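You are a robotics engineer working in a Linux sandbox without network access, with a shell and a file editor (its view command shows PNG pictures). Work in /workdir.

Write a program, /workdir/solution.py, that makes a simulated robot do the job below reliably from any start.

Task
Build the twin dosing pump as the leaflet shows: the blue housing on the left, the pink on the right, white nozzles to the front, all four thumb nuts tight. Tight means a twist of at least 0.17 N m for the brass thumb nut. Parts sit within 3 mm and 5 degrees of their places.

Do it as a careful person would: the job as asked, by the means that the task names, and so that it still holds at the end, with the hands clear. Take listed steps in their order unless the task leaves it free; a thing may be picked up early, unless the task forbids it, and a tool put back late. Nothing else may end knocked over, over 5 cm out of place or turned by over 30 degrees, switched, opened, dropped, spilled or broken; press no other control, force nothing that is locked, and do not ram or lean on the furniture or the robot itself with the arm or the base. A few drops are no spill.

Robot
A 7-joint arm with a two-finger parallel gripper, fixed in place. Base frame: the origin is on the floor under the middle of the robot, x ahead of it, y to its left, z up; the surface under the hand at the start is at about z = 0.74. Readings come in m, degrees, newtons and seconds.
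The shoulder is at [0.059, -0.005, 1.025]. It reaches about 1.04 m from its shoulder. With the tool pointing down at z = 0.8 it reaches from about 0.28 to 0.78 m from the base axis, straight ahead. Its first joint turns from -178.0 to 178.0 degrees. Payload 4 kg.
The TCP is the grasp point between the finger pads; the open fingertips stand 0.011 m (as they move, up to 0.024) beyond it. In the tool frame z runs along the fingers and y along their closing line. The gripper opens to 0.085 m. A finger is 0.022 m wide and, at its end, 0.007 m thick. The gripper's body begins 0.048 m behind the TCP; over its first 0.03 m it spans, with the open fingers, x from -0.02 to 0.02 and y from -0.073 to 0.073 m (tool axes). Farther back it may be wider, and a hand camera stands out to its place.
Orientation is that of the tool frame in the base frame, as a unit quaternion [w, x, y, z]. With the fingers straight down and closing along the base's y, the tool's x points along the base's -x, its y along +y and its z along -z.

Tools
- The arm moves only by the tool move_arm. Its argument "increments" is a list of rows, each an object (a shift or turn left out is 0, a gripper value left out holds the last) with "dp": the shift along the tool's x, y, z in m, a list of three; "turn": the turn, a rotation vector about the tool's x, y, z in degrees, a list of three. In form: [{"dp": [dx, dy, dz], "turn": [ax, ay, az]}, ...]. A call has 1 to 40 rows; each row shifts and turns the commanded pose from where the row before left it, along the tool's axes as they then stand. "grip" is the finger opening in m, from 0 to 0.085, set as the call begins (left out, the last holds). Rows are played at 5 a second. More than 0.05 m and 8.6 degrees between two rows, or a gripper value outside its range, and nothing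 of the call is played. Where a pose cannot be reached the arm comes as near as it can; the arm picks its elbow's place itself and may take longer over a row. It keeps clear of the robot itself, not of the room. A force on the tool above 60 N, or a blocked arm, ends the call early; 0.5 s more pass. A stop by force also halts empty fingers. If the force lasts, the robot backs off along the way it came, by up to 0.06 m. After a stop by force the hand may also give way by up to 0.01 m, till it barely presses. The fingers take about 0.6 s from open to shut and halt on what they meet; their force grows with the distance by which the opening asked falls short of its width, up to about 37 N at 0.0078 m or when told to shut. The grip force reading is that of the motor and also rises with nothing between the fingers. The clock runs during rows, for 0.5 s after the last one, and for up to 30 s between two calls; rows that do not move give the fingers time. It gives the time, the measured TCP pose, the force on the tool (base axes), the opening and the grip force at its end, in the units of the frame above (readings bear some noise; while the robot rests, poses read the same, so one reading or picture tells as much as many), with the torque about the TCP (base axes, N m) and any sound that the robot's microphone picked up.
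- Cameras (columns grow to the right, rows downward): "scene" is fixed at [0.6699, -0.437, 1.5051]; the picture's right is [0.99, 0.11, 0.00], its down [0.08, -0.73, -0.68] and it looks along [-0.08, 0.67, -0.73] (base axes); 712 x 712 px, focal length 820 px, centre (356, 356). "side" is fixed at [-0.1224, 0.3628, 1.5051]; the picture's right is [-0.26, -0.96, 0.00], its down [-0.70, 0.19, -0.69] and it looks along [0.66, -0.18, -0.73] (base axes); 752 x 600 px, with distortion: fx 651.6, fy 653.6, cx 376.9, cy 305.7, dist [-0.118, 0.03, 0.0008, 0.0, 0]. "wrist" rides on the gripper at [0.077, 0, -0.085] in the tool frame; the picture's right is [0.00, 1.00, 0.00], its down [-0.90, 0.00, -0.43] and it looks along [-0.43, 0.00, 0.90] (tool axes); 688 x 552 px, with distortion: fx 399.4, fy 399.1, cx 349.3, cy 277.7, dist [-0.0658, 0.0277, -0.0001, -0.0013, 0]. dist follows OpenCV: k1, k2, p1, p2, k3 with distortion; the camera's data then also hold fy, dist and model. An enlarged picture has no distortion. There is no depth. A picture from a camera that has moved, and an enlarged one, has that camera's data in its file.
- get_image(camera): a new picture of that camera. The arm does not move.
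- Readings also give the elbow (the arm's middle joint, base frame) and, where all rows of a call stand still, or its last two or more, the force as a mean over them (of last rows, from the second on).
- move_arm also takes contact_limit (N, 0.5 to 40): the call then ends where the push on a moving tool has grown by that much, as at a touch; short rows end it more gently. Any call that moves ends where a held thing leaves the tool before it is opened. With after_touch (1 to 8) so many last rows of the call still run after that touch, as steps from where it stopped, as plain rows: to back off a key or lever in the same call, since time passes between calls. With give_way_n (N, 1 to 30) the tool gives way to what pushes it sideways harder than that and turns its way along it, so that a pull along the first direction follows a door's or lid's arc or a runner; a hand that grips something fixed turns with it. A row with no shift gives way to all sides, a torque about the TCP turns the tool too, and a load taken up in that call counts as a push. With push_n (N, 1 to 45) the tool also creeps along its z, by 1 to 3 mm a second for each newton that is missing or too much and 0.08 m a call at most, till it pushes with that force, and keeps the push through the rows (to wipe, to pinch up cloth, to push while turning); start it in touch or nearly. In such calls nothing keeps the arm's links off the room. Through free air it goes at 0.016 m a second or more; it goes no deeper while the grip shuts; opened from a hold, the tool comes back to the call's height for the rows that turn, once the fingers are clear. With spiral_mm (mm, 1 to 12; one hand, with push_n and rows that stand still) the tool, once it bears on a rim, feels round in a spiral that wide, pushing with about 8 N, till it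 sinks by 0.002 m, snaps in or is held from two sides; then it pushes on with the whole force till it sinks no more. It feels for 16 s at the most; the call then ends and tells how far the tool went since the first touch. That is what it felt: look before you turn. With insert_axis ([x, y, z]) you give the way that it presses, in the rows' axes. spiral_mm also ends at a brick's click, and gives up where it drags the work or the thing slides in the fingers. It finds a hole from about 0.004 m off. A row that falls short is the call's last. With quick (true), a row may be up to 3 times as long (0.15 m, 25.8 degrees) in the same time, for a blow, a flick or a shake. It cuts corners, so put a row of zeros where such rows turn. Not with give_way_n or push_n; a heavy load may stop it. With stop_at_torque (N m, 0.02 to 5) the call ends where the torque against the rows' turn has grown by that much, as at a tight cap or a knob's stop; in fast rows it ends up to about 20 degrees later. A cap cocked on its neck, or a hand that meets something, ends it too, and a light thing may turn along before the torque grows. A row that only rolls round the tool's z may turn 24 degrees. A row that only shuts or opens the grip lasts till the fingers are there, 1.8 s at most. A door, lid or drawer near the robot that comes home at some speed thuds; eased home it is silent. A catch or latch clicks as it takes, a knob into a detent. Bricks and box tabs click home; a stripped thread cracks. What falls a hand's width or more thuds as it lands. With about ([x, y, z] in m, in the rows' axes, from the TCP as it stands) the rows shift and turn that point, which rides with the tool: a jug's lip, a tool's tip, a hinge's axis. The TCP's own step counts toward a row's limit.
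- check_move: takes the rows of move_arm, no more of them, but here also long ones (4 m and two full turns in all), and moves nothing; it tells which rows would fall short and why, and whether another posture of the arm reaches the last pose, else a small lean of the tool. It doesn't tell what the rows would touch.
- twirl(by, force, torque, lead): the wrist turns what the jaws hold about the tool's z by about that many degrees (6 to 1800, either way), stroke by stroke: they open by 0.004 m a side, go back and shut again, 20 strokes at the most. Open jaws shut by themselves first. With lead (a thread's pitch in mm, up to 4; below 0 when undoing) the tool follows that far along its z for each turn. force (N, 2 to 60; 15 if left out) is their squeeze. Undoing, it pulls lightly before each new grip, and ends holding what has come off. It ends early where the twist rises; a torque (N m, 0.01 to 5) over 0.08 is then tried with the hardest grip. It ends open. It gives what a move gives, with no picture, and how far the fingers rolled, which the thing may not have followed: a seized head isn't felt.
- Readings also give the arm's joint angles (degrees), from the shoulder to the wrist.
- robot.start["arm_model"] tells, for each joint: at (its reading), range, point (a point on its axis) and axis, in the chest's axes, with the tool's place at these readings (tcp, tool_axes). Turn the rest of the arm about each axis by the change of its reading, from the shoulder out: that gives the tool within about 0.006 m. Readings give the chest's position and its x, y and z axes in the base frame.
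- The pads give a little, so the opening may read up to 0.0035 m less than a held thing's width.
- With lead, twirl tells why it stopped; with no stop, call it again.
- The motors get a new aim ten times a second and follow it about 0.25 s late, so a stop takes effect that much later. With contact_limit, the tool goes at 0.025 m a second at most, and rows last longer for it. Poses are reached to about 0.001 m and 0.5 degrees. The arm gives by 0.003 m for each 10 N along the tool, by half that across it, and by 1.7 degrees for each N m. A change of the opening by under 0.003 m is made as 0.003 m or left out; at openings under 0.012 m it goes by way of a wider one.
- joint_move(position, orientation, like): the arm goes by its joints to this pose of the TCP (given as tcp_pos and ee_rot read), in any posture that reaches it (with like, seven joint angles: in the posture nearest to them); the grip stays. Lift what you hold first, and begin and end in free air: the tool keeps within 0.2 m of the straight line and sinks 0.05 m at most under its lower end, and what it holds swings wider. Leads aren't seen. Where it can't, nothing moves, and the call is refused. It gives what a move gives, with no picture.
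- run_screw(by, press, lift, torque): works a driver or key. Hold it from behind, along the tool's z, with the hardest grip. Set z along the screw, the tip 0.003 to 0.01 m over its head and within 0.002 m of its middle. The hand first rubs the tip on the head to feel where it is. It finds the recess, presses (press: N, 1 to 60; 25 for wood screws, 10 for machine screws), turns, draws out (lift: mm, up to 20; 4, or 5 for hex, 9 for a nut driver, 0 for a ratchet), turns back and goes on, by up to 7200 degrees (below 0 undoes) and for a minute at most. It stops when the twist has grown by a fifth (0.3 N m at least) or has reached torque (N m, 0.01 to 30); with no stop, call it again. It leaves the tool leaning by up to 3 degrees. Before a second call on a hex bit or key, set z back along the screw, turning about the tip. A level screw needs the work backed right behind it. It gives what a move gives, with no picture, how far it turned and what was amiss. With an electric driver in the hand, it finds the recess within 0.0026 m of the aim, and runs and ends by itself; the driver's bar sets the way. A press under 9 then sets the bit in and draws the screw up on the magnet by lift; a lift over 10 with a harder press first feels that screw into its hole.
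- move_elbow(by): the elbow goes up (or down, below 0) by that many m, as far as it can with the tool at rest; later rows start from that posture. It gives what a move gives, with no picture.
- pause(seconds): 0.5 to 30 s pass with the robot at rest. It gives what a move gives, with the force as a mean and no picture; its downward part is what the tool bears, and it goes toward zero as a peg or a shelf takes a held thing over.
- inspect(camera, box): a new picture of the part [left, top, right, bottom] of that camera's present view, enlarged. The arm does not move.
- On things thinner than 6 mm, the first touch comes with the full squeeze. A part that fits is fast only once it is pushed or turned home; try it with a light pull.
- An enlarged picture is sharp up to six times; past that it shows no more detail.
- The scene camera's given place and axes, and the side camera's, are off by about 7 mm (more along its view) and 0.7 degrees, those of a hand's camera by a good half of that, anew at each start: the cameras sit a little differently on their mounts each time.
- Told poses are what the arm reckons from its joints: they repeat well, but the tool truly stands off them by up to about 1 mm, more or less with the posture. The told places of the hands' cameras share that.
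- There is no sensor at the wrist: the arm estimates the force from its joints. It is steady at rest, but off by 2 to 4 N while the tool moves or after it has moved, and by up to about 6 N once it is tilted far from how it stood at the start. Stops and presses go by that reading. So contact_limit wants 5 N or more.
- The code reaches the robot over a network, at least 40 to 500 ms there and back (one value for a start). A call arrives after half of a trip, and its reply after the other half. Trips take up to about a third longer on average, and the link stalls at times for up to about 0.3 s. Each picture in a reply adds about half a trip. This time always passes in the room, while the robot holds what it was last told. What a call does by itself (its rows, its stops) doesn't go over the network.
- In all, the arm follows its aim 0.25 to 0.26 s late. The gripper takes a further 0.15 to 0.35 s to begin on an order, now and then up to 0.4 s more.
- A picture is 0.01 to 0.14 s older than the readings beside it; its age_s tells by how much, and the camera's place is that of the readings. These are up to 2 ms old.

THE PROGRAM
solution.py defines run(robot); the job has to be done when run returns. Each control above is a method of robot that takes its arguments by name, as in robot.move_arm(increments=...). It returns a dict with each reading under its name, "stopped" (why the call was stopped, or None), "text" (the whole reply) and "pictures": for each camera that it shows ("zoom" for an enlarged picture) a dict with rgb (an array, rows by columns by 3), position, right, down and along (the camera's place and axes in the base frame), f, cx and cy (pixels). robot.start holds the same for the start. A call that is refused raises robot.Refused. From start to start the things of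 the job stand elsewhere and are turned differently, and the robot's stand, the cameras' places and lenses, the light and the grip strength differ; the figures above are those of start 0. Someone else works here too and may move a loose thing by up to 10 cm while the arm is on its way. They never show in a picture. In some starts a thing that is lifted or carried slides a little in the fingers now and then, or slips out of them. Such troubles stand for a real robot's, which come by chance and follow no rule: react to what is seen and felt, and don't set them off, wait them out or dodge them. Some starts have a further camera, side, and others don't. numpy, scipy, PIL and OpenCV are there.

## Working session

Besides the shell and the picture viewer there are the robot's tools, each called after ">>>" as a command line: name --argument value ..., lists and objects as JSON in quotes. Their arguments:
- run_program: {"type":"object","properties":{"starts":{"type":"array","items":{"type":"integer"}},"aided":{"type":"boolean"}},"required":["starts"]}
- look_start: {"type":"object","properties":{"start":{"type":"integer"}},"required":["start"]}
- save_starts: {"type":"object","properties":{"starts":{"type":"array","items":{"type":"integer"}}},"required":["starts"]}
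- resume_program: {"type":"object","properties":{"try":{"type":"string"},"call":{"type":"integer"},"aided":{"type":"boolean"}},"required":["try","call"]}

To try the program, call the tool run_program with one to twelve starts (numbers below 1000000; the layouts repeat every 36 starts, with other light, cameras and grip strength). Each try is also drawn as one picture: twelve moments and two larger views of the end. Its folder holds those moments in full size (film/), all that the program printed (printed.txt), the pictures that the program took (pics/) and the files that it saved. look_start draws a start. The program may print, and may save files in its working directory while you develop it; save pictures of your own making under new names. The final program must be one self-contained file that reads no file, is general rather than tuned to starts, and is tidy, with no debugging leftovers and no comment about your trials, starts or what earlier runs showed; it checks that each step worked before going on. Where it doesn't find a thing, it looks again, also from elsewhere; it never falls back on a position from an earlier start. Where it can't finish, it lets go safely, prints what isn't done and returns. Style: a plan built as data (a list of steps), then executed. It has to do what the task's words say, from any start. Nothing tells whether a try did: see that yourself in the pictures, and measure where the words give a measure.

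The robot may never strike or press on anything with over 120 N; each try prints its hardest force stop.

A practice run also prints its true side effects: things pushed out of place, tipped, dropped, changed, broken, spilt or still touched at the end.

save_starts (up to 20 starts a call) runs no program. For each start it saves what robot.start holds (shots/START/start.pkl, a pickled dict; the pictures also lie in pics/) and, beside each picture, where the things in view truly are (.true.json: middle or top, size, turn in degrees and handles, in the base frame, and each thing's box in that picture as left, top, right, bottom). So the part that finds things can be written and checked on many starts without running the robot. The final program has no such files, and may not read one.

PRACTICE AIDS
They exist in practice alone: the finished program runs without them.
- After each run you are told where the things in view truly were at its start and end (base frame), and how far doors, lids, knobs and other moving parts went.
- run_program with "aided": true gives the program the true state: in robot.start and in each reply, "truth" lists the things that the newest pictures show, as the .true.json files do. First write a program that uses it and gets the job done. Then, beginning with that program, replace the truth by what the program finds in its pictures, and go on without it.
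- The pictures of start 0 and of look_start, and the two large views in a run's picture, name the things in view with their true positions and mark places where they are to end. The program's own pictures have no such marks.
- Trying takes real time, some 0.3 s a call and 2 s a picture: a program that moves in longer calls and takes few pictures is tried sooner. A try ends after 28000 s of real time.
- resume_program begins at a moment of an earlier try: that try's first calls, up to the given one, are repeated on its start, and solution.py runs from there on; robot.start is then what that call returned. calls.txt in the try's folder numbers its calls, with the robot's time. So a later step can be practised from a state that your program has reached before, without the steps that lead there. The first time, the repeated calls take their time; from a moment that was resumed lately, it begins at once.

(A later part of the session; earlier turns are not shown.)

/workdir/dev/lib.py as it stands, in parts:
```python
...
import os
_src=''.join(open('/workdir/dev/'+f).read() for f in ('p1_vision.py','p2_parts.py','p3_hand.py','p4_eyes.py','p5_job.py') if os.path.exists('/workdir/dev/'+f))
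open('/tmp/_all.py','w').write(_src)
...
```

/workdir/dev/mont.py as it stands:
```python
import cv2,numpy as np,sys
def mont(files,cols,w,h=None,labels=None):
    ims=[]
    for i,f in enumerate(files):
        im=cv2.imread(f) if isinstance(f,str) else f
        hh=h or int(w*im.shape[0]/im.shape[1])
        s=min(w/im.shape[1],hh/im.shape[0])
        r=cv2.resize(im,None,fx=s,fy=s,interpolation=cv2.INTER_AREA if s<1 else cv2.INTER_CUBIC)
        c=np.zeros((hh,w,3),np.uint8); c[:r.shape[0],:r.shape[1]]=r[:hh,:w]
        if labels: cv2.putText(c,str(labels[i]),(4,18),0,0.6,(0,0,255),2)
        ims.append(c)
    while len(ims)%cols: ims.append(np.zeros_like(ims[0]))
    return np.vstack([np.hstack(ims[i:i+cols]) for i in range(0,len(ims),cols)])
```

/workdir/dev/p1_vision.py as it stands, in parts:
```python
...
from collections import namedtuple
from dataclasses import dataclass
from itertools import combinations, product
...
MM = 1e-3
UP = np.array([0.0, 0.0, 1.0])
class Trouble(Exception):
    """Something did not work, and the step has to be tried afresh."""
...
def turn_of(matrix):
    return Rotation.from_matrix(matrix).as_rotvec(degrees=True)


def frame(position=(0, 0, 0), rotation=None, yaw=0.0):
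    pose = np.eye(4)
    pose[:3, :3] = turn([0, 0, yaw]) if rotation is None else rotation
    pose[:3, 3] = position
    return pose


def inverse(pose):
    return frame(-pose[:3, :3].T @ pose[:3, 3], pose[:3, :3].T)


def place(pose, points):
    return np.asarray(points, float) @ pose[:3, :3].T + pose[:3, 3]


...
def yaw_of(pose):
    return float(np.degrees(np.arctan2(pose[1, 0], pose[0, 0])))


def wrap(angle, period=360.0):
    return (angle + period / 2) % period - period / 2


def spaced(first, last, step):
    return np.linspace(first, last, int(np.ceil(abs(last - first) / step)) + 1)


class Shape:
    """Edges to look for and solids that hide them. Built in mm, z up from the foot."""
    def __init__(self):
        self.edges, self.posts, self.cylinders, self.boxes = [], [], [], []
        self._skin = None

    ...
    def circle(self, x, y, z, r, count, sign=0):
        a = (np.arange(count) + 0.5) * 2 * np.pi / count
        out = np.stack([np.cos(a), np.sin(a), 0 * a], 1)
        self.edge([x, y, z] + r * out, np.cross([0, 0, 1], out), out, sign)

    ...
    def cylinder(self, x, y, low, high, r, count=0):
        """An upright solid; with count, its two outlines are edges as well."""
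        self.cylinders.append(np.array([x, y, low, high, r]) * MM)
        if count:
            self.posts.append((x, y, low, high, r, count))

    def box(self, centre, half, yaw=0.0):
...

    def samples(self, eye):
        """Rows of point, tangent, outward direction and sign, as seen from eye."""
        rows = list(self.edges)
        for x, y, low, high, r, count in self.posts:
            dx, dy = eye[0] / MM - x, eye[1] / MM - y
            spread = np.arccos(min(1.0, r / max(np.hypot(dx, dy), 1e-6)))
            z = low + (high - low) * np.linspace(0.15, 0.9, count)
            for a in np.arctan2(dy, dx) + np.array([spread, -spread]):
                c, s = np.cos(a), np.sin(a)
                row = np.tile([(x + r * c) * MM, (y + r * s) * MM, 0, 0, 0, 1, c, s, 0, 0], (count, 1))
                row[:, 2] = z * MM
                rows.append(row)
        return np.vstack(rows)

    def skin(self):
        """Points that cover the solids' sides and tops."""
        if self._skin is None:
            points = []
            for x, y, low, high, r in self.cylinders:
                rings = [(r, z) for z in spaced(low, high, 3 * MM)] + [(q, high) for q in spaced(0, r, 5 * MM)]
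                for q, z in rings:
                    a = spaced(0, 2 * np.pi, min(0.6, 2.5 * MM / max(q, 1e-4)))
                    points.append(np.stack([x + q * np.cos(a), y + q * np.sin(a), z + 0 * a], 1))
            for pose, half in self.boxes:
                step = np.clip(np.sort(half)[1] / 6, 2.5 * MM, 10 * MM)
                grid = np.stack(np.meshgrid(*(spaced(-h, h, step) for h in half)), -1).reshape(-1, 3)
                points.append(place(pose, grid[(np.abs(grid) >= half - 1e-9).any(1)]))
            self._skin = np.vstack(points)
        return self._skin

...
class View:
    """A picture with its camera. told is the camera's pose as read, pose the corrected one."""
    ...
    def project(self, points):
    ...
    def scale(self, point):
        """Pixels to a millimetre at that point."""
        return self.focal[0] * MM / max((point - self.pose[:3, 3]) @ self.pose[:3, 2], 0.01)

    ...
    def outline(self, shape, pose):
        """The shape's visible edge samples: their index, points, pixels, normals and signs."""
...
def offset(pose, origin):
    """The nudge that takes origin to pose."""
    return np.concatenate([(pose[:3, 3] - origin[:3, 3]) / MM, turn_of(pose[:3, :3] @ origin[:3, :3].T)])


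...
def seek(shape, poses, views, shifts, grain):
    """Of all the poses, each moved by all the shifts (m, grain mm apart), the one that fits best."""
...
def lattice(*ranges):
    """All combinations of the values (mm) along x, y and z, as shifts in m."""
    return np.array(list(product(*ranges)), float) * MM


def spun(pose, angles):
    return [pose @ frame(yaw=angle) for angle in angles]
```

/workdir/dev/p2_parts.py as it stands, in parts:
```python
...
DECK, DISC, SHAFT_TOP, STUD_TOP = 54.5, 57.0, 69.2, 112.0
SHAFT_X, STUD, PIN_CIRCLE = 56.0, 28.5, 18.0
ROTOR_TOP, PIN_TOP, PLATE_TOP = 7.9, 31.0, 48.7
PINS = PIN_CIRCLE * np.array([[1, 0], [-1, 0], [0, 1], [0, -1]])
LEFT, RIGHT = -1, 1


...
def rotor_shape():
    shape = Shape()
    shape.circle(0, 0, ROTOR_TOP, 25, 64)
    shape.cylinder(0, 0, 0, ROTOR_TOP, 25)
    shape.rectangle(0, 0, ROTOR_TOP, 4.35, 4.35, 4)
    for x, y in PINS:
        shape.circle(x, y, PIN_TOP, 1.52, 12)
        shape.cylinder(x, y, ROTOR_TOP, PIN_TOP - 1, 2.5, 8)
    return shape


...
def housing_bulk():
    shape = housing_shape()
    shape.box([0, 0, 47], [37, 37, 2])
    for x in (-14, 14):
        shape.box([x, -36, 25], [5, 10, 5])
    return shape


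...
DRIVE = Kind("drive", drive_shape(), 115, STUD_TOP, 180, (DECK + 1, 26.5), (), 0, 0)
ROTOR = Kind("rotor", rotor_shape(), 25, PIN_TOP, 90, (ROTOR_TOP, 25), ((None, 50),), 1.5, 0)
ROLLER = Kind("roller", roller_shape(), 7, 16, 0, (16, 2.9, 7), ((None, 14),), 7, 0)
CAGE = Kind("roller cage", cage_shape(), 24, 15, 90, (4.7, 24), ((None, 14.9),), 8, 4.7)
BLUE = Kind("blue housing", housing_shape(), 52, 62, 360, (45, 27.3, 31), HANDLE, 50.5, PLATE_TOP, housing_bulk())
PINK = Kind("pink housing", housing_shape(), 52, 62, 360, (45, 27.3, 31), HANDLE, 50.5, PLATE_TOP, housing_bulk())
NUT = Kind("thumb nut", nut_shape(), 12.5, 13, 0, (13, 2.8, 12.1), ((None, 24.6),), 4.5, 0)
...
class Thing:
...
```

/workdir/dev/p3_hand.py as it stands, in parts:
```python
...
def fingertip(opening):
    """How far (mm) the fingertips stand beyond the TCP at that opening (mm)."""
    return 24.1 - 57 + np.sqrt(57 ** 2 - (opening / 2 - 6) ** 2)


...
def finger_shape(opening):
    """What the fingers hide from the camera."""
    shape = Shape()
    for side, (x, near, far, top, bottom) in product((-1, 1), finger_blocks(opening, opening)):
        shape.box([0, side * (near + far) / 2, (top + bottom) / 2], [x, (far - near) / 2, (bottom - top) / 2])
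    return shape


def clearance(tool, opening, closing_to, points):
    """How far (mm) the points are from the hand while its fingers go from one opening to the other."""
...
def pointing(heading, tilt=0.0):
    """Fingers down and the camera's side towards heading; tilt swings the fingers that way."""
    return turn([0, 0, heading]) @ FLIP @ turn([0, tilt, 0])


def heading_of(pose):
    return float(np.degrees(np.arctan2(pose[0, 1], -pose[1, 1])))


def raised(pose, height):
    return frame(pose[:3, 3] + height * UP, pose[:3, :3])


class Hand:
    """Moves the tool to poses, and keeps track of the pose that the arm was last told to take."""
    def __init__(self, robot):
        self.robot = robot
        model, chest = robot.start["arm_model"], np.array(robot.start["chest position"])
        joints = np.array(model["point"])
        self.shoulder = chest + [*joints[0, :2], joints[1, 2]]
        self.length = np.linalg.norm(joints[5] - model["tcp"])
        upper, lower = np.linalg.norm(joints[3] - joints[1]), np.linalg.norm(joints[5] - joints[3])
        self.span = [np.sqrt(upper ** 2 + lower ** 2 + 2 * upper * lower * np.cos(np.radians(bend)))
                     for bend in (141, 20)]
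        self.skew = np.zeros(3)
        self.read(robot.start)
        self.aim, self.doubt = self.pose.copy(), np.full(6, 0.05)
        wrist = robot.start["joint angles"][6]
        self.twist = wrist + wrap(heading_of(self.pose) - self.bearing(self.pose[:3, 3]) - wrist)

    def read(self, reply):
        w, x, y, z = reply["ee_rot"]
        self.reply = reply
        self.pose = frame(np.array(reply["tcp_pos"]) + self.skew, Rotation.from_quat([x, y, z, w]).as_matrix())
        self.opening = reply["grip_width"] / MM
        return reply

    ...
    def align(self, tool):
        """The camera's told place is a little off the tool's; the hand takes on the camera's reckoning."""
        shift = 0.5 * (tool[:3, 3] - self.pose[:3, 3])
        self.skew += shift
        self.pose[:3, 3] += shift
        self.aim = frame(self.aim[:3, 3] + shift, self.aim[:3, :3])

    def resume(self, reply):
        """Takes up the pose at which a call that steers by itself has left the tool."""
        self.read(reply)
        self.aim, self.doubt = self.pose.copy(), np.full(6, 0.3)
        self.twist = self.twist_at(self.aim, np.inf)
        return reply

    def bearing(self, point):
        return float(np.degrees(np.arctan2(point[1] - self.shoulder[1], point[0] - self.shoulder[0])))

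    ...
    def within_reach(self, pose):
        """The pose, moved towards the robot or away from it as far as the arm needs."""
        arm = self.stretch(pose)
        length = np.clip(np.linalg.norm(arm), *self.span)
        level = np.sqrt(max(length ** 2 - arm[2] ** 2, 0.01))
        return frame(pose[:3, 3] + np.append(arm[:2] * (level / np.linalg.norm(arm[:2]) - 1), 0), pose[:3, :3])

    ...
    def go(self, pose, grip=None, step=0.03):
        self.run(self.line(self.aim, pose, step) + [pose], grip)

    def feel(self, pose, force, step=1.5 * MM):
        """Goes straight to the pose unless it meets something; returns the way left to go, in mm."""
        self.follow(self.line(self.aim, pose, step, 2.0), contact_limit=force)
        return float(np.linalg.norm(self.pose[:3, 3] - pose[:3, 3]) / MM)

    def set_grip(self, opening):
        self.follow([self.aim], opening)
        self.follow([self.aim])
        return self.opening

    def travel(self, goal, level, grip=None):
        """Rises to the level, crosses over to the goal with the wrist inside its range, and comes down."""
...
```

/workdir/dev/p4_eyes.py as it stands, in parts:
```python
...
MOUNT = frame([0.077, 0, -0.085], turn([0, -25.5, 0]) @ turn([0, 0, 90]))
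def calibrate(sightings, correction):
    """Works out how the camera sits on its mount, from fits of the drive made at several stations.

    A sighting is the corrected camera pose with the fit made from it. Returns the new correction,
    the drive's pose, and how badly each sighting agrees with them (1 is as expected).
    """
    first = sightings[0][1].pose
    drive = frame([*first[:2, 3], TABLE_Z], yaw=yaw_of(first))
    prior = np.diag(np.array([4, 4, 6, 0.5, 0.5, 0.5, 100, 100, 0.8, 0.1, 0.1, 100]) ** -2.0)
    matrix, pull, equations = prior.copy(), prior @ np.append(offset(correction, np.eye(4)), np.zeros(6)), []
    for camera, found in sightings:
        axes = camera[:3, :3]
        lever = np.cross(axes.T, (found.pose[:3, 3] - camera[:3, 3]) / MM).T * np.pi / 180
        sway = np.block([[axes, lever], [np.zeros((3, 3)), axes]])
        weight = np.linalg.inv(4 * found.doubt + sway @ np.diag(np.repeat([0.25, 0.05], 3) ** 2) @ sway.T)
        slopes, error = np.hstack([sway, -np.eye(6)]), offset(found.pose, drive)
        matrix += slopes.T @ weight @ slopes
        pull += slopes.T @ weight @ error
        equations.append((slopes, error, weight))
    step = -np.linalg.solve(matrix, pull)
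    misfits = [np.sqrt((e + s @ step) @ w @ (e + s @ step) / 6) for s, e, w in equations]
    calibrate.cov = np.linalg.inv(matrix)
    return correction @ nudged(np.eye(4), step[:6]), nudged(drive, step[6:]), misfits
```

```bash
cd /workdir/dev
python3 - <<'E'
s=open('p4_eyes.py').read()
s=s.replace("    calibrate.cov = np.linalg.inv(matrix)\n","")
s+='''

def locate(kind, pose, views, slack, swing=0.0, rise=1.0):
    """Fits a thing that stands upright within slack (mm) and swing (degrees) of the pose."""
    grain = max(0.7, slack / 7)
    steps = spaced(-slack, slack, grain)
    angles = spaced(-swing, swing, np.degrees(1.5 * grain / kind.radius)) if kind.period else [0]
    start = seek(kind.shape, spun(pose, angles), views[-1:], lattice(steps, steps, [0]), grain)
    reaches = [reach for reach in (6, 3) if reach < 3 * grain] + [1.5, 0.8, 0.4]
    return fit(kind.shape, start, views, (slack, slack, rise, 0.2, 0.2, swing + 1), reaches, pose)


class Eyes:
    """Takes pictures with the wrist camera."""

    def __init__(self, robot, hand):
        self.robot, self.hand = robot, hand
        self.correction = np.eye(4)
        self.lens = View(robot.start["pictures"]["wrist"])

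    def view(self, picture):
        view = View(picture, self.correction)
        view.tool = view.told @ inverse(MOUNT)
        view.blockers.append((finger_shape(self.hand.opening), view.tool, 1.2 * MM))
        return view

    def whole(self):
        view = self.view(self.hand.read(self.robot.get_image(camera="wrist"))["pictures"]["wrist"])
        self.hand.align(view.tool)
        return view

    def close_up(self, point, radius):
        """An enlarged view of what lies within radius (mm) of the point."""
        lens = self.lens
        lens.pose = self.hand.pose @ MOUNT @ self.correction
        half = np.clip(2 * radius * lens.scale(point) / lens.size[1], 1 / 6, 0.95) * lens.size / 2
        middle = np.clip(lens.project(point), half + 1, lens.size - half - 1)
        box = np.round([*(middle - half), *(middle + half)], 1).tolist()
        return self.view(self.robot.inspect(camera="wrist", box=box)["pictures"]["zoom"])
'''
open('p4_eyes.py','w').write(s)
s=open('p1_vision.py').read()
s=s.replace('''    def samples(self, eye):''','''    def add(self, other, pose):
        """Takes in another shape that stands upright at the pose."""
        rows = np.vstack(other.edges)
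        turned = (rows[:, 3:9].reshape(-1, 3) @ pose[:3, :3].T).reshape(-1, 6)
        self.edges.append(np.hstack([place(pose, rows[:, :3]), turned, rows[:, 9:]]))
        for x, y, low, high, r, count in other.cylinders:
            x, y, z = place(pose, [x, y, 0])
            self.cylinders.append((x, y, z + low, z + high, r, count))
        self.boxes += [(pose @ box, half) for box, half in other.boxes]

    def samples(self, eye):''')
s=s.replace('''        self.edges, self.posts, self.cylinders, self.boxes = [], [], [], []''','''        self.edges, self.cylinders, self.boxes = [], [], []''')
s=s.replace('''        self.cylinders.append(np.array([x, y, low, high, r]) * MM)
        if count:
            self.posts.append((x, y, low, high, r, count))
''','''        self.cylinders.append((x * MM, y * MM, low * MM, high * MM, r * MM, count))
''')
s=s.replace('''        for x, y, low, high, r, count in self.posts:
            dx, dy = eye[0] / MM - x, eye[1] / MM - y
            spread = np.arccos(min(1.0, r / max(np.hypot(dx, dy), 1e-6)))
            z = low + (high - low) * np.linspace(0.15, 0.9, count)
            for a in np.arctan2(dy, dx) + np.array([spread, -spread]):
                c, s = np.cos(a), np.sin(a)
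                row = np.tile([(x + r * c) * MM, (y + r * s) * MM, 0, 0, 0, 1, c, s, 0, 0], (count, 1))
                row[:, 2] = z * MM
                rows.append(row)
''','''        for x, y, low, high, r, count in self.cylinders:
            dx, dy = eye[0] - x, eye[1] - y
            spread = np.arccos(min(1.0, r / max(np.hypot(dx, dy), 1e-9)))
            for a in np.arctan2(dy, dx) + np.array([spread, -spread]):
                c, s = np.cos(a), np.sin(a)
                row = np.tile([x + r * c, y + r * s, 0, 0, 0, 1, c, s, 0, 0], (count, 1))
                row[:, 2] = low + (high - low) * np.linspace(0.15, 0.9, count)
                rows.append(row)
''')
s=s.replace("for x, y, low, high, r in self.cylinders:","for x, y, low, high, r, _ in self.cylinders:")
open('p1_vision.py','w').write(s)
s=open('p2_parts.py').read()
s=s.replace('''        shape.cylinder(x, y, ROTOR_TOP, PIN_TOP - 1, 2.5, 8)
''','''        shape.cylinder(x, y, ROTOR_TOP, 24, 2.5, 5)
        shape.cylinder(x, y, 24, PIN_TOP - 1, 2.5, 4)
''')
s=s.replace('''    shape.box([0, 0, 47], [37, 37, 2])
''','''    shape.box([0, 0, PLATE_TOP / 2], [37, 37, PLATE_TOP / 2])
''')
s+='''

# ---------------------------------------------------------------- the plan

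@dataclass(eq=False)
class Step:
    """A part goes to the spot (mm) on the part of an earlier step, or on the drive if base is None."""
    name: str
    kind: Kind
    base: "Step"
    spot: tuple
    entry: float       # how high above its seat it meets what guides it


def make_plan():
    sides = (("left", -SHAFT_X, BLUE), ("right", SHAFT_X, PINK))
    rotors = [Step(f"{side} rotor", ROTOR, None, (x, 0, DISC), SHAFT_TOP - DISC) for side, x, _ in sides]
    rollers = [Step(f"roller {i + 1} of the {rotor.name}", ROLLER, rotor, (*pin, ROTOR_TOP), PIN_TOP - ROTOR_TOP)
               for rotor in rotors for i, pin in enumerate(PINS)]
    level = ROTOR_TOP + ROLLER.height
    cages = [Step(f"cage of the {rotor.name}", CAGE, rotor, (0, 0, level), PIN_TOP - level) for rotor in rotors]
    housings = [Step(kind.name, kind, None, (x, 0, DECK), 33) for _, x, kind in sides]
    nuts = [Step(f"{row} thumb nut on the {side}", NUT, None, (x + y, y, DECK + PLATE_TOP), STUD_TOP - DECK - PLATE_TOP)
            for side, x, _ in sides for row, y in (("front", -STUD), ("back", STUD))]
    return rotors + rollers + cages + housings + nuts


PLAN = make_plan()
'''
s=s.replace("LEFT, RIGHT = -1, 1\n","")
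open('p2_parts.py','w').write(s)
E
cat > p5_job.py <<'E'


# ---------------------------------------------------------------- the job

CLEAR_Z = 0.875
TILTS = (0, 6, -6, 12, -12, 18, -18, 24, 30, 36)
SHIFTS = (0, 3, -3, 6, -6)
STATIONS = ((0, 0), (0, 25), (-70, 20), (-150, 0), (70, 20), (150, 0))
Hold = namedtuple("Hold", "tool width cost")
Landing = namedtuple("Landing", "yaw drop cost")


def crowding(gap):
    """The cost of passing things with that gap (mm)."""
    return 0.5 * max(0.0, 5 - gap) ** 2 if gap > 0 else 60 - 20 * gap


class Job:
    def __init__(self, robot):
        self.robot = robot
        self.hand = Hand(robot)
        self.eyes = Eyes(robot, self.hand)
        self.drive = None
        self.built = {}
        self.loose = []
        self.fixtures = []
        self.held, self.width = None, 0.0

    # ---- what is where

    def things(self):
        on_drive = [Thing(step.kind, self.drive @ pose) for step, pose in self.built.items()]
        return [Thing(DRIVE, self.drive)] + on_drive + self.loose

    def obstacles(self, near, without=None):
        clouds = [place(thing.pose, thing.kind.bulk.skin()) for thing in self.things() if thing is not without]
        points = np.vstack(clouds + self.fixtures)
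        return points[(np.linalg.norm(points[:, :2] - near[:2], axis=1) < 0.22) & (points[:, 2] > near[2] - 8 * MM)]

    def assembly(self, without=None):
        shape = Shape()
        shape.add(DRIVE.shape, np.eye(4))
        for step, pose in self.built.items():
            if step is not without:
                shape.add(step.kind.shape, pose)
        return shape

    def seat(self, step):
        base = self.drive if step.base is None else self.drive @ self.built[step.base]
        return base @ frame(np.array(step.spot) * MM)

    def level(self):
        """The height of the TCP at which the hand and what it holds pass over everything."""
        return CLEAR_Z + (np.linalg.norm(self.held.position) + 0.01 if self.held else 0.025)

    # ---- the camera's seat

    def calibrate(self):
        middle, sightings = place(self.drive, [0, 0, DECK * MM]), []
        for twist, tilt in STATIONS:
            axes = pointing(self.hand.bearing(middle) + twist, tilt)
            position = middle - axes @ (0.23 * np.array([-0.3, 0, 0.95]) + MOUNT[:3, 3])
            self.hand.travel(self.hand.within_reach(frame(position, axes)), 0.93)
            view = self.eyes.whole()
            rough = locate(DRIVE, self.drive, [view], 14, 3, 6).pose
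            views = [self.eyes.close_up(place(rough, [x * MM, 0, 0.075]), 53) for x in (-SHAFT_X, SHAFT_X)]
            sightings.append((view.pose, fit(DRIVE.shape, rough, views, (10, 10, 10, 1, 1, 3))))
        self.eyes.correction, self.drive, _ = calibrate(sightings, self.eyes.correction)

    # ---- choosing a hold

    def awkwardness(self, tool):
        twist = abs(wrap(heading_of(tool) - self.hand.bearing(tool[:3, 3])))
        if twist > 172 or not all(self.hand.reaches(raised(tool, height)) for height in (0, 0.06)):
            return np.inf
        return 0.01 * twist + 0.1 * max(0.0, twist - 140)

    def holds(self, thing):
        kind = thing.kind
        for direction, width in kind.grips:
            headings = np.arange(0, 360, 15) if direction is None else (direction - 90, direction + 90)
            for heading, tilt, shift in product(headings, TILTS, SHIFTS):
                axes = pointing(heading + yaw_of(thing.pose), tilt)
                level = max(kind.tip, kind.ledge + 1.5 + 11 * np.sin(np.radians(abs(tilt))))
                tips = thing.position + MM * (level * UP + shift * np.cross(UP, axes[:, 1]))
                tool = frame(tips - fingertip(width) * MM * axes[:, 2], axes)
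                yield Hold(tool, width, 0.12 * abs(tilt) + 0.5 * abs(shift) + self.awkwardness(tool))

    def landing(self, step, grasp, width, points):
        """The best way to bring a part to its seat, grasp being its pose in the hand."""
        seat, options = self.seat(step), []
        drops = (0, 4, 7, 10.5) if step.kind is ROLLER else (0,)
        for yaw, drop in product(np.arange(0, 360, step.kind.period or 15), drops):
            tool = seat @ frame(drop * MM * UP, yaw=yaw) @ inverse(grasp)
            options.append((0.3 * drop + self.awkwardness(tool), yaw, drop, tool))
        best = Landing(0, 0, np.inf)
        for cost, yaw, drop, tool in sorted(options, key=lambda option: option[0]):
            if cost < best.cost:
                cost += crowding(clearance(tool, width + 4, width, points))
                best = min(best, Landing(yaw, drop, cost), key=lambda landing: landing.cost)
        return best

    def choose_hold(self, thing, step):
        around, at_seat = self.obstacles(thing.position, thing), self.obstacles(self.seat(step)[:3, 3])
        best, landings = Hold(None, 0, np.inf), {}
        for tool, width, cost in sorted(self.holds(thing), key=lambda hold: hold.cost):
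            if cost >= best.cost:
                break
            cost += crowding(clearance(tool, width + 8, width, around))
            if cost < best.cost:
                grasp = inverse(tool) @ thing.pose
                key = tuple(np.round(grasp[:3, 3], 4)), thing.kind.period and round(yaw_of(grasp))
                if key not in landings:
                    landings[key] = self.landing(step, grasp, width, at_seat).cost
                best = min(best, Hold(tool, width, cost + landings[key]), key=lambda hold: hold.cost)
        if best.tool is None:
            raise Trouble(f"the {thing.kind.name} is out of reach")
        return best

    # ---- picking up

    def look_at(self, thing, slack, swing, earlier=()):
        view = self.eyes.close_up(thing.middle, 1.1 * thing.kind.radius + slack + 4)
        found = locate(thing.kind, thing.pose, [*earlier, view], slack, swing, 2)
        if found.share < 0.5:
            raise Trouble(f"the {thing.kind.name} is not where it was")
        thing.pose = frame(found.pose[:3, 3], yaw=yaw_of(found.pose))
        return view

    def pick(self, thing, step):
        hand = self.hand
        hold = self.choose_hold(thing, step)
        hand.travel(hand.within_reach(raised(hold.tool, self.level() - hold.tool[2, 3])), self.level(), hold.width + 30)
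        self.eyes.whole()
        first = self.look_at(thing, 6, 5)
        hold = self.choose_hold(thing, step)
        grasp = inverse(hold.tool) @ thing.pose
        hover = (thing.kind.height - thing.kind.tip + 14) * MM
        hand.travel(hand.within_reach(raised(hold.tool, self.level() - hold.tool[2, 3])), self.level())
        hand.go(raised(hold.tool, hover), hold.width + 8)
        self.look_at(thing, 2, 2, [first])
        tool = thing.pose @ inverse(grasp)
        hand.go(raised(tool, hover - 8 * MM))
        if hand.feel(tool, 8, 2.5 * MM) > 2.5:
            raise Trouble(f"the fingers met something beside the {thing.kind.name}")
        if not -4.5 < hand.set_grip(0) - hold.width < 1.5:
            raise Trouble(f"the fingers did not close on the {thing.kind.name}")
        self.loose.remove(thing)
        self.held, self.width = Thing(thing.kind, grasp), hold.width
        hand.go(raised(hand.aim, 0.03), step=0.01)
        self.check_hold()

    def check_hold(self):
        """Measures how the part sits in the fingers."""
        kind = self.held.kind
        view = self.eyes.close_up(place(self.hand.pose, self.held.middle), 1.1 * kind.radius + 6)
        found = fit(kind.shape, view.tool @ self.held.pose, [view], (2, 1, 2, 1, 4, 2), axes=view.tool[:3, :3])
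        if found.share < 0.5:
            raise Trouble(f"the {kind.name} is not in the fingers as it should be")
        self.held.pose = inverse(view.tool) @ found.pose
        return view

    # ---- putting on

    def block(self, view):
        if self.held:
            view.blockers.append((self.held.kind.bulk, view.tool @ self.held.pose, 1.5 * MM))
        return view

    def follow_drive(self, views, slack):
        found = locate(replace(DRIVE, shape=self.assembly()), self.drive, [self.block(v) for v in views], slack, 1, 0.4)
        if found.share < 0.4:
            raise Trouble("the drive is not where it was")
        self.drive = frame(found.pose[:3, 3], yaw=yaw_of(found.pose))

    def follow_part(self, step, view, slack, swing):
        view.blockers.append((self.assembly(step), self.drive, 0.3 * MM))
        found = locate(step.kind, self.drive @ self.built[step], [self.block(view)], slack, swing, 0.4)
        view.blockers.pop()
        if found.share < 0.4:
            raise Trouble(f"the {step.name} is not in its place")
        self.built[step] = inverse(self.drive) @ frame(found.pose[:3, 3], yaw=yaw_of(found.pose))

    def sight_seat(self, step):
        whole = self.eyes.whole()
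        shaft = place(self.drive, np.array([np.sign((step.base or step).spot[0]) * SHAFT_X, 0, 80]) * MM)
        view = self.eyes.close_up(shaft, 52)
        self.follow_drive([view, whole], 4)
        if step.base:
            self.follow_part(step.base, view, 1, 6)

    def mount(self, step):
        hand = self.hand
        landing = self.landing(step, self.held.pose, self.width, self.obstacles(self.seat(step)[:3, 3]))
        if landing.cost > 50:
            raise Trouble("no way to the seat")

        def tool_at(height):
            return self.seat(step) @ frame(height * MM * UP, yaw=landing.yaw) @ inverse(self.held.pose)

        hand.travel(tool_at((CLEAR_Z - self.seat(step)[2, 3]) / MM), self.level())
        self.check_hold()
        self.sight_seat(step)
        hand.go(tool_at(step.entry + 6), step=0.015)
        self.check_hold()
        self.sight_seat(step)
        hand.go(tool_at(step.entry + 3))
        if step.kind is NUT:
            return self.screw(step, tool_at)
        depth = landing.drop or -1.2
        left = hand.feel(tool_at(depth), 10)
        height = (place(hand.pose, self.held.position)[2] - self.seat(step)[2, 3]) / MM
        note("landed", step.name, landing, round(left, 2), round(height, 2), hand.reply["force"], hand.reply["stopped"])
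        if height > landing.drop + 1.5:
            raise Trouble("jam")
        hand.set_grip(self.width + 4)
        self.built[step] = inverse(self.drive) @ self.seat(step)
        self.held = None
        hand.go(raised(hand.aim, 0.03), step=0.01)
        hand.go(raised(hand.aim, 0.01), 70)
        self.follow_part(step, self.eyes.close_up(self.seat(step)[:3, 3] + step.kind.height * MM / 2 * UP, 1.2 * step.kind.radius + 6), 1.5, 6)

    def screw(self, step, tool_at):
        hand = self.hand
        left = hand.feel(tool_at(0), 6, 1.0 * MM)
        height = (place(hand.pose, self.held.position)[2] - self.seat(step)[2, 3]) / MM
        note("nut", left, height, hand.reply["force"], hand.reply["stopped"])
        self.check_hold()
        for _ in range(5):
            reply = hand.resume(self.robot.twirl(by=1800, force=15, torque=0.25, lead=0.8))
            note("twirl", reply["text"], (place(hand.pose, self.held.position)[2] - self.seat(step)[2, 3]) / MM)
            self.eyes.close_up(self.seat(step)[:3, 3], 25)
            if reply["stopped"]:
                break
        self.held = None
        self.built[step] = inverse(self.drive) @ self.seat(step)
        hand.go(raised(hand.aim, 0.03), step=0.01)

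    def do(self, step):
        things = [thing for thing in self.loose if thing.kind is step.kind]
        if not things:
            return
        self.pick(min(things, key=lambda thing: np.linalg.norm(thing.position - self.seat(step)[:3, 3])), step)
        self.mount(step)


def run(robot):
    job = Job(robot)
    job.survey()
    job.calibrate()
    for step in PLAN:
        job.do(step)
    job.hand.go(raised(job.hand.aim, 0.08))
E
sed -i 's/from dataclasses import dataclass/from dataclasses import dataclass, replace/' p1_vision.py
cat > debug.py <<'E'


# ================= development hooks
import pickle, sys, time, os
np.set_printoptions(precision=2, suppress=True, linewidth=170)
_LOG = open('log.txt', 'w'); _N = [0]; _JOB = [None]
def note(*a):
    t = _JOB[0].hand.reply.get('t') if _JOB[0] else 0
    print(f'[{t}]', *a, file=_LOG, flush=True)
_fit = fit
def fit(shape, pose, views, spread, reaches=(1.5, 0.8, 0.4), expected=None, axes=np.eye(3)):
    f = _fit(shape, pose, views, spread, reaches, expected, axes)
    who = [sys._getframe(i).f_code.co_name for i in (1, 2, 3)]
    if any(w in QUIET for w in who): return f
    _N[0] += 1
    d = offset(f.pose, pose if expected is None else expected)
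    d = np.concatenate([d[:3] @ axes, d[3:] @ axes])
    name = next((k.name for k in (DRIVE, ROTOR, ROLLER, CAGE, BLUE, PINK, NUT) if k.shape is shape), 'shape')
    note(f'  fit{_N[0]}', who[1] if who[0] == 'locate' else who[0], name, d, f'{f.share:.2f}/{f.count}', (f.pose[:3, 3] * 1e3).round(1), round(yaw_of(f.pose), 1))
    v = max(views[::-1], key=lambda v: v.scale(f.pose[:3, 3]))
    im = v.rgb[:, :, ::-1].copy()
    for p in v.outline(shape, f.pose)[2]:
        cv2.circle(im, (int(round(p[0] * 16)), int(round(p[1] * 16))), 24, (0, 255, 0), -1, cv2.LINE_AA, 4)
    cv2.imwrite(f'fit{_N[0]:03d}.jpg', im, [cv2.IMWRITE_JPEG_QUALITY, 80])
    return f
QUIET = ('detect',)
_init = Job.__init__
def _init2(self, robot):
    _init(self, robot); _JOB[0] = self
Job.__init__ = _init2
def _trace(cls, name, show):
    f = getattr(cls, name)
    def g(self, *a, **k):
        t0 = time.process_time()
        try: r = f(self, *a, **k)
        except Trouble as e:
            if not getattr(e, 'seen', False): note('TROUBLE in', name, e); e.seen = True
            raise
        if show: note(name, show(self, a, r), f'cpu {time.process_time() - t0:.1f}')
        return r
    setattr(cls, name, g)
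def _hold(self, a, r):
    t = r.tool
    return f'{a[0].kind.name} twist {wrap(heading_of(t) - self.hand.bearing(t[:3, 3])):.0f} tilt {turn_of(pointing(heading_of(t)).T @ t[:3, :3])[1]:.0f} rel {(inverse(t) @ a[0].pose)[:3, 3] * 1e3} w {r.width} cost {r.cost:.1f}'
_trace(Job, 'choose_hold', _hold)
_trace(Job, 'do', lambda s, a, r: f'{a[0].name} DONE joints {s.hand.reply["joint angles"]}')
_trace(Job, 'calibrate', lambda s, a, r: offset(s.eyes.correction, np.eye(4)))
_trace(Hand, 'set_grip', lambda s, a, r: f'{a[0]} -> {r:.1f} {s.reply["finger_force"]} N {s.reply["force"]}')
_trace(Hand, 'feel', lambda s, a, r: f'left {r:.1f} {s.reply["force"]} {"STOP" if s.reply["stopped"] else ""}')
E
cat > truth.py <<'E'
def _survey(self):
    kinds = {'pump drive': DRIVE, 'rotor': ROTOR, 'roller': ROLLER, 'roller cage': CAGE, 'blue pump housing': BLUE, 'pink pump housing': PINK, 'brass thumb nut': NUT}
    for t in self.robot.start['truth']:
        P = frame([t['centre'][0], t['centre'][1], t['foot_top_z'][0]], yaw=t['yaw'])
        if 'housing' in t['name']: P = P @ frame([0, .0045, 0])
        if t['name'] == 'pump drive': self.drive = P
        else: self.loose.append(Thing(kinds[t['name']], P))
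Job.survey = _survey
E
cat > build.py <<'E'
import sys
parts=['p1_vision.py','p2_parts.py','p3_hand.py','p4_eyes.py','p5_job.py']+[a+'.py' for a in sys.argv[1:]]
open('/workdir/solution.py','w').write(''.join(open('/workdir/dev/'+p).read() for p in parts))
E
python3 build.py debug truth; cd /tmp && python3 -c "exec(open('/workdir/solution.py').read())"
```

```text
(no output)
```

>>> run_program --starts '[31]' --aided true

```text
start 31: the program crashed; ended at 5 s after 2 calls; force stops 0; side effects: none; picture: runs/013_start31/film.png
truly, at the start (base frame, m): pump drive middle [0.395, -0.227, 0.796], turned -108.0 degrees; rotor middle [0.355, -0.025, 0.759], turned -88.0 degrees; roller middle [0.266, 0.026, 0.748], turned 163.0 degrees; roller middle [0.336, 0.134, 0.752], turned -75.0 degrees; roller middle [0.493, 0.177, 0.752], turned 131.0 degrees; roller middle [0.337, 0.029, 0.752], turned -138.0 degrees; roller cage middle [0.44, -0.021, 0.751], turned -88.0 degrees; blue pump housing middle [0.522, 0.008, 0.775], turned -88.0 degrees; rotor middle [0.366, -0.43, 0.759], turned -88.0 degrees; roller middle [0.3, -0.51, 0.748], turned -74.0 degrees; roller middle [0.468, -0.499, 0.752], turned -157.0 degrees; roller middle [0.261, -0.525, 0.748], turned -54.0 degrees; roller middle [0.415, -0.59, 0.752], turned 126.0 degrees; roller cage middle [0.451, -0.427, 0.751], turned -88.0 degrees; pink pump housing middle [0.535, -0.45, 0.775], turned -88.0 degrees; brass thumb nut middle [0.46, 0.1, 0.75], turned -88.0 degrees
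truly, at the end (base frame, m): pump drive middle [0.395, -0.227, 0.796], turned -108.0 degrees; rotor middle [0.355, -0.025, 0.759], turned -88.0 degrees; roller middle [0.266, 0.026, 0.748], turned 163.0 degrees; roller middle [0.336, 0.134, 0.752], turned -75.0 degrees; roller middle [0.493, 0.177, 0.752], turned 131.0 degrees; roller middle [0.337, 0.029, 0.752], turned -138.0 degrees; roller cage middle [0.44, -0.021, 0.751], turned -88.0 degrees; blue pump housing middle [0.522, 0.008, 0.775], turned -88.0 degrees; rotor middle [0.366, -0.43, 0.759], turned -88.0 degrees; roller middle [0.3, -0.51, 0.748], turned -74.0 degrees; roller middle [0.468, -0.499, 0.752], turned -157.0 degrees; roller middle [0.261, -0.525, 0.748], turned -54.0 degrees; roller middle [0.415, -0.59, 0.752], turned 126.0 degrees; roller cage middle [0.451, -0.427, 0.751], turned -88.0 degrees; pink pump housing middle [0.535, -0.45, 0.775], turned -88.0 degrees; brass thumb nut middle [0.46, 0.1, 0.75], turned -88.0 degrees
Traceback (most recent call last):
  File "solution.py", line 1028, in run
    job.calibrate()
    ~~~~~~~~~~~~~^^
  File "solution.py", line 1066, in g
    try: r = f(self, *a, **k)
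             ~^^^^^^^^^^^^^^^
  File "solution.py", line 842, in calibrate
    view = self.eyes.whole()
  File "solution.py", line 767, in whole
    view = self.view(self.hand.read(self.robot.get_image(camera="wrist"))["pictures"]["wrist"])
                     ~~~~~~~~~~~~~~^^^^^^^^^^^^^^^^^^^^^^^^^^^^^^^^^^^^^^
  File "solution.py", line 568, in read
    w, x, y, z = reply["ee_rot"]
                 ~~~~~^^^^^^^^^^
KeyError: 'ee_rot'
```

```bash
cd /workdir/dev; python3 - <<'E'
s=open('p3_hand.py').read()
s=s.replace("""        shift = 0.5 * (tool[:3, 3] - self.pose[:3, 3])
        self.skew += shift
""","""        self.skews = self.skews[-6:] + [tool[:3, 3] - self.pose[:3, 3] + self.skew]
        shift = np.median(self.skews, 0) - self.skew
        self.skew += shift
""")
s=s.replace("        self.skew = np.zeros(3)\n","        self.skew, self.skews = np.zeros(3), []\n")
open('p3_hand.py','w').write(s)
s=open('p4_eyes.py').read()
s=s.replace("""        view = self.view(self.hand.read(self.robot.get_image(camera="wrist"))["pictures"]["wrist"])
        self.hand.align(view.tool)
        return view
""","""        return self.view(self.robot.get_image(camera="wrist")["pictures"]["wrist"])
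""")
s=s.replace("""        view.blockers.append((finger_shape(self.hand.opening), view.tool, 1.2 * MM))
""","""        view.blockers.append((finger_shape(self.hand.opening), view.tool, 1.2 * MM))
        self.hand.align(view.tool)
""")
open('p4_eyes.py','w').write(s)
E
python3 build.py debug truth
```

```text
(no output)
```

>>> run_program --starts '[31]' --aided true

```text
start 31: the program crashed; ended at 145 s after 90 calls; force stops 0; side effects: pump blue roller is still touched; picture: runs/014_start31/film.png
truly, at the start (base frame, m): pump drive middle [0.395, -0.227, 0.796], turned -108.0 degrees; rotor middle [0.355, -0.025, 0.759], turned -88.0 degrees; roller middle [0.266, 0.026, 0.748], turned 163.0 degrees; roller middle [0.336, 0.134, 0.752], turned -75.0 degrees; roller middle [0.493, 0.177, 0.752], turned 131.0 degrees; roller middle [0.337, 0.029, 0.752], turned -138.0 degrees; roller cage middle [0.44, -0.021, 0.751], turned -88.0 degrees; blue pump housing middle [0.522, 0.008, 0.775], turned -88.0 degrees; rotor middle [0.366, -0.43, 0.759], turned -88.0 degrees; roller middle [0.3, -0.51, 0.748], turned -74.0 degrees; roller middle [0.468, -0.499, 0.752], turned -157.0 degrees; roller middle [0.261, -0.525, 0.748], turned -54.0 degrees; roller middle [0.415, -0.59, 0.752], turned 126.0 degrees; roller cage middle [0.451, -0.427, 0.751], turned -88.0 degrees; pink pump housing middle [0.535, -0.45, 0.775], turned -88.0 degrees; brass thumb nut middle [0.46, 0.1, 0.75], turned -88.0 degrees
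truly, at the end (base frame, m): pump drive middle [0.395, -0.227, 0.796], turned -108.0 degrees; rotor middle [0.413, -0.174, 0.812], turned -108.0 degrees; roller middle [0.266, 0.026, 0.748], turned 163.0 degrees; roller middle [0.336, 0.134, 0.752], turned -75.0 degrees; roller middle [0.493, 0.177, 0.752], turned 131.0 degrees; roller middle [0.337, 0.029, 0.782], turned -138.0 degrees; roller cage middle [0.44, -0.021, 0.751], turned -88.0 degrees; blue pump housing middle [0.522, 0.008, 0.775], turned -88.0 degrees; rotor middle [0.378, -0.28, 0.812], turned -108.0 degrees; roller middle [0.3, -0.51, 0.748], turned -74.0 degrees; roller middle [0.468, -0.499, 0.752], turned -157.0 degrees; roller middle [0.261, -0.525, 0.748], turned -54.0 degrees; roller middle [0.415, -0.59, 0.752], turned 126.0 degrees; roller cage middle [0.451, -0.427, 0.751], turned -88.0 degrees; pink pump housing middle [0.535, -0.45, 0.775], turned -88.0 degrees; brass thumb nut middle [0.46, 0.1, 0.75], turned -88.0 degrees
Traceback (most recent call last):
  File "solution.py", line 1030, in run
    job.do(step)
    ~~~~~~^^^^^^
  File "solution.py", line 1066, in g
    try: r = f(self, *a, **k)
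             ~^^^^^^^^^^^^^^^
  File "solution.py", line 1021, in do
    self.pick(min(things, key=lambda thing: np.linalg.norm(thing.position - self.seat(step)[:3, 3])), step)
    ~~~~~~~~~^^^^^^^^^^^^^^^^^^^^^^^^^^^^^^^^^^^^^^^^^^^^^^^^^^^^^^^^^^^^^^^^^^^^^^^^^^^^^^^^^^^^^^^^^^^^^^
  File "solution.py", line 929, in pick
    self.check_hold()
    ~~~~~~~~~~~~~~~^^
  File "solution.py", line 937, in check_hold
    raise Trouble(f"the {kind.name} is not in the fingers as it should be")
<run_path>.Trouble: the roller is not in the fingers as it should be
```

```bash
cd /workdir; cat $(ls -d runs/* | tail -1)/log.txt | cut -c1-220
```

```text
[5.0]   fit1 calibrate drive [-1.86  2.23  0.89  0.05  0.27  0.3 ] 0.67/276 [ 393.1 -224.8  740.9] -107.7
[5.0]   fit2 calibrate drive [ 0.05  0.05  0.04  0.02 -0.   -0.05] 0.75/276 [ 393.2 -224.7  740.9] -107.8
[8.0]   fit3 calibrate drive [-1.7   2.08 -0.68 -0.    0.17  0.19] 0.81/304 [ 393.3 -224.9  739.3] -107.8
[8.0]   fit4 calibrate drive [-0.04  0.05  0.18  0.05  0.04  0.01] 0.91/304 [ 393.3 -224.9  739.5] -107.8
[12.7]   fit5 calibrate drive [ 1.2   4.17 -0.04  0.18  0.08  0.2 ] 0.76/304 [ 396.2 -222.8  740. ] -107.8
[12.7]   fit6 calibrate drive [-0.02  0.03 -0.08  0.03  0.02  0.  ] 0.88/304 [ 396.2 -222.8  739.9] -107.8
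[17.4]   fit7 calibrate drive [ 4.56  1.94  0.8   0.17 -0.19  0.26] 0.75/302 [ 399.6 -225.1  740.8] -107.7
[17.4]   fit8 calibrate drive [-0.01 -0.04  0.04  0.02 -0.01 -0.02] 0.79/302 [ 399.5 -225.1  740.8] -107.8
[25.5]   fit9 calibrate drive [-1.08 -1.51 -0.36 -0.14  0.1   0.2 ] 0.78/290 [ 393.9 -228.5  739.6] -107.8
[25.5]   fit10 calibrate drive [-0.08  0.01 -0.1  -0.02  0.02  0.01] 0.91/291 [ 393.8 -228.5  739.5] -107.8
[30.2]   fit11 calibrate drive [ 3.81 -1.4   0.7  -0.14 -0.24  0.23] 0.73/297 [ 398.8 -228.4  740.7] -107.8
[30.2]   fit12 calibrate drive [-0.12  0.09  0.05  0.04  0.04 -0.02] 0.80/285 [ 398.7 -228.3  740.8] -107.8
[30.2] calibrate [-0.29 -2.29 -0.41  0.19 -0.11 -0.09] cpu 0.8
[30.2] choose_hold rotor twist -8 tilt -12 rel [ 0.79  0.   24.54] w 50 cost 4.8 cpu 6.2
[42.5]   fit13 look_at rotor [ 1.1   1.31 -0.21  0.07  0.    0.39] 0.83/196 [356.1 -23.7 743.8] -87.6
[42.5] choose_hold rotor twist -8 tilt -12 rel [ 0.79  0.   24.54] w 50 cost 4.8 cpu 6.1
[52.1]   fit14 look_at rotor [ 0.13  0.03  0.33  0.06 -0.07 -0.02] 0.86/383 [356.2 -23.7 744.1] -87.6
[57.1] feel left 0.1 [-0.5, 1.2, 0.5]  cpu 0.0
[59.7] set_grip 0 -> 49.6 40.8 N [-0.6, 1.6, -0.1] cpu 0.0
[61.4]   fit15 check_hold rotor [-0.65 -0.1   0.51  0.09 -0.32  0.1 ] 0.81/166 [355.6 -23.8 773.6] -87.8
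[64.7]   fit16 check_hold rotor [-0.    0.03 -0.03 -0.07 -0.03 -0.01] 0.82/166 [ 413.1 -172.8  874.9] -107.6
[64.7]   fit17 follow_drive shape [-0.06  0.28  0.25  0.08  0.13 -0.04] 0.52/374 [ 396.2 -225.6  740.2] -107.8
[67.2]   fit18 check_hold rotor [-0.03 -0.03  0.08  0.08  0.03 -0.01] 0.81/166 [ 412.7 -172.3  815. ] -108.1
[67.2]   fit19 follow_drive shape [ 0.76 -0.7  -0.17 -0.32 -0.29 -0.17] 0.41/185 [ 397.  -226.3  740. ] -107.9
[72.0] feel left 1.3 [-4.4, 0.4, 1.8]  cpu 0.0
[72.0] landed left rotor Landing(yaw=np.int64(0), drop=0, cost=2.325877557235825) 1.35 -0.26 [-4.4, 0.4, 1.8] None
[74.5] set_grip 54 -> 54.0 0.1 N [-1.0, -0.5, -1.1] cpu 0.0
[77.2]   fit20 follow_part rotor [-0.72  0.28 -0.07 -0.02 -0.06 -0.31] 0.74/176 [ 413.5 -172.8  797. ] -108.2
[77.2] do left rotor DONE joints [-43.1, 35.7, -24.1, 99.0, 13.4, 60.0, -19.1] cpu 12.8
[77.2] choose_hold rotor twist 27 tilt 12 rel [-0.79 -0.   24.54] w 50 cost 5.0 cpu 9.4
[90.2]   fit21 look_at rotor [ 1.57  1.19 -0.17  0.03  0.   -0.34] 0.92/196 [ 367.6 -428.8  743.8] -88.3
[90.2] choose_hold rotor twist 26 tilt 12 rel [-0.79  0.   24.54] w 50 cost 4.9 cpu 9.1
[102.8]   fit22 look_at rotor [ 0.    0.01  0.16  0.05 -0.01 -0.  ] 0.90/391 [ 367.6 -428.8  744. ] -88.3
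[107.8] feel left 0.2 [-1.2, 0.2, -0.4]  cpu 0.0
[110.4] set_grip 0 -> 49.6 40.3 N [-1.3, 0.1, 0.0] cpu 0.0
[112.1]   fit23 check_hold rotor [ 0.02 -0.09 -0.11  0.04 -0.09 -0.2 ] 0.80/181 [ 367.9 -428.9  773.9] -88.3
[115.4]   fit24 check_hold rotor [ 0.07  0.   -0.07  0.02  0.05 -0.01] 0.78/181 [ 379.8 -279.4  875.2] -107.9
[115.4]   fit25 follow_drive shape [ 0.05  0.07 -0.51 -0.31 -0.37 -0.27] 0.59/270 [ 397.1 -226.3  739.5] -108.2
[118.2]   fit26 check_hold rotor [-0.05  0.01  0.04 -0.   -0.05 -0.04] 0.76/181 [ 379.5 -279.4  814.9] -107.9
[118.2]   fit27 follow_drive shape [-0.14  0.    0.08 -0.17  0.37 -0.28] 0.70/143 [ 396.9 -226.3  739.6] -108.5
[122.9] feel left 1.6 [-1.0, 1.6, 1.9]  cpu 0.0
[122.9] landed right rotor Landing(yaw=np.int64(0), drop=0, cost=3.6502540300765616) 1.62 0.38 [-1.0, 1.6, 1.9] None
[125.0] set_grip 54 -> 54.0 0.1 N [0.0, 1.8, -1.2] cpu 0.0
[128.2]   fit28 follow_part rotor [-0.19 -0.08  0.31  0.02 -0.01  0.13] 0.77/187 [ 379.  -279.4  796.9] -108.4
[128.2] do right rotor DONE joints [-51.7, 24.1, -15.1, 119.1, 18.4, 26.8, -25.8] cpu 19.1
[128.2] choose_hold roller twist 6 tilt 0 rel [ 0.    0.   31.09] w 14 cost 1.5 cpu 0.5
[132.8]   fit29 look_at roller [1.05 0.76 0.48 0.03 0.03 0.01] 1.00/93 [338.   29.8 744.5] -138.0
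[132.8] choose_hold roller twist 6 tilt 0 rel [ 0.    0.   31.09] w 14 cost 1.5 cpu 0.5
[137.0]   fit30 look_at roller [-0.03 -0.09 -0.17 -0.06 -0.04 -0.75] 0.89/186 [338.   29.7 744.3] -138.7
[140.4] feel left 0.8 [-3.0, -0.1, -0.6]  cpu 0.0
[142.6] set_grip 0 -> 13.7 40.6 N [-2.5, 0.5, 0.4] cpu 0.0
[144.2]   fit31 check_hold roller [-0.48 -0.09  0.16  0.03 -0.11  0.  ] 0.45/58 [338.2  30.2 774.1] -138.7
[144.2] TROUBLE in do the roller is not in the fingers as it should be
```

```bash
cd /workdir/dev; cat > fits.py <<'E'
import sys,glob,cv2
from mont import mont
d=sys.argv[1]
if not d.startswith('/'): d=sorted(glob.glob('/workdir/runs/'+d+'*'))[-1]
n=[int(a) for a in sys.argv[2:]]
cols=3 if len(n)>4 else 2
cv2.imwrite('/workdir/dev/m1.png',mont([f'{d}/fit{i:03d}.jpg' for i in n],cols,640 if len(n)<=9 else 480,labels=n))
E
python3 fits.py 014 15 17 19 27 30 31
```

```text
(no output)
```

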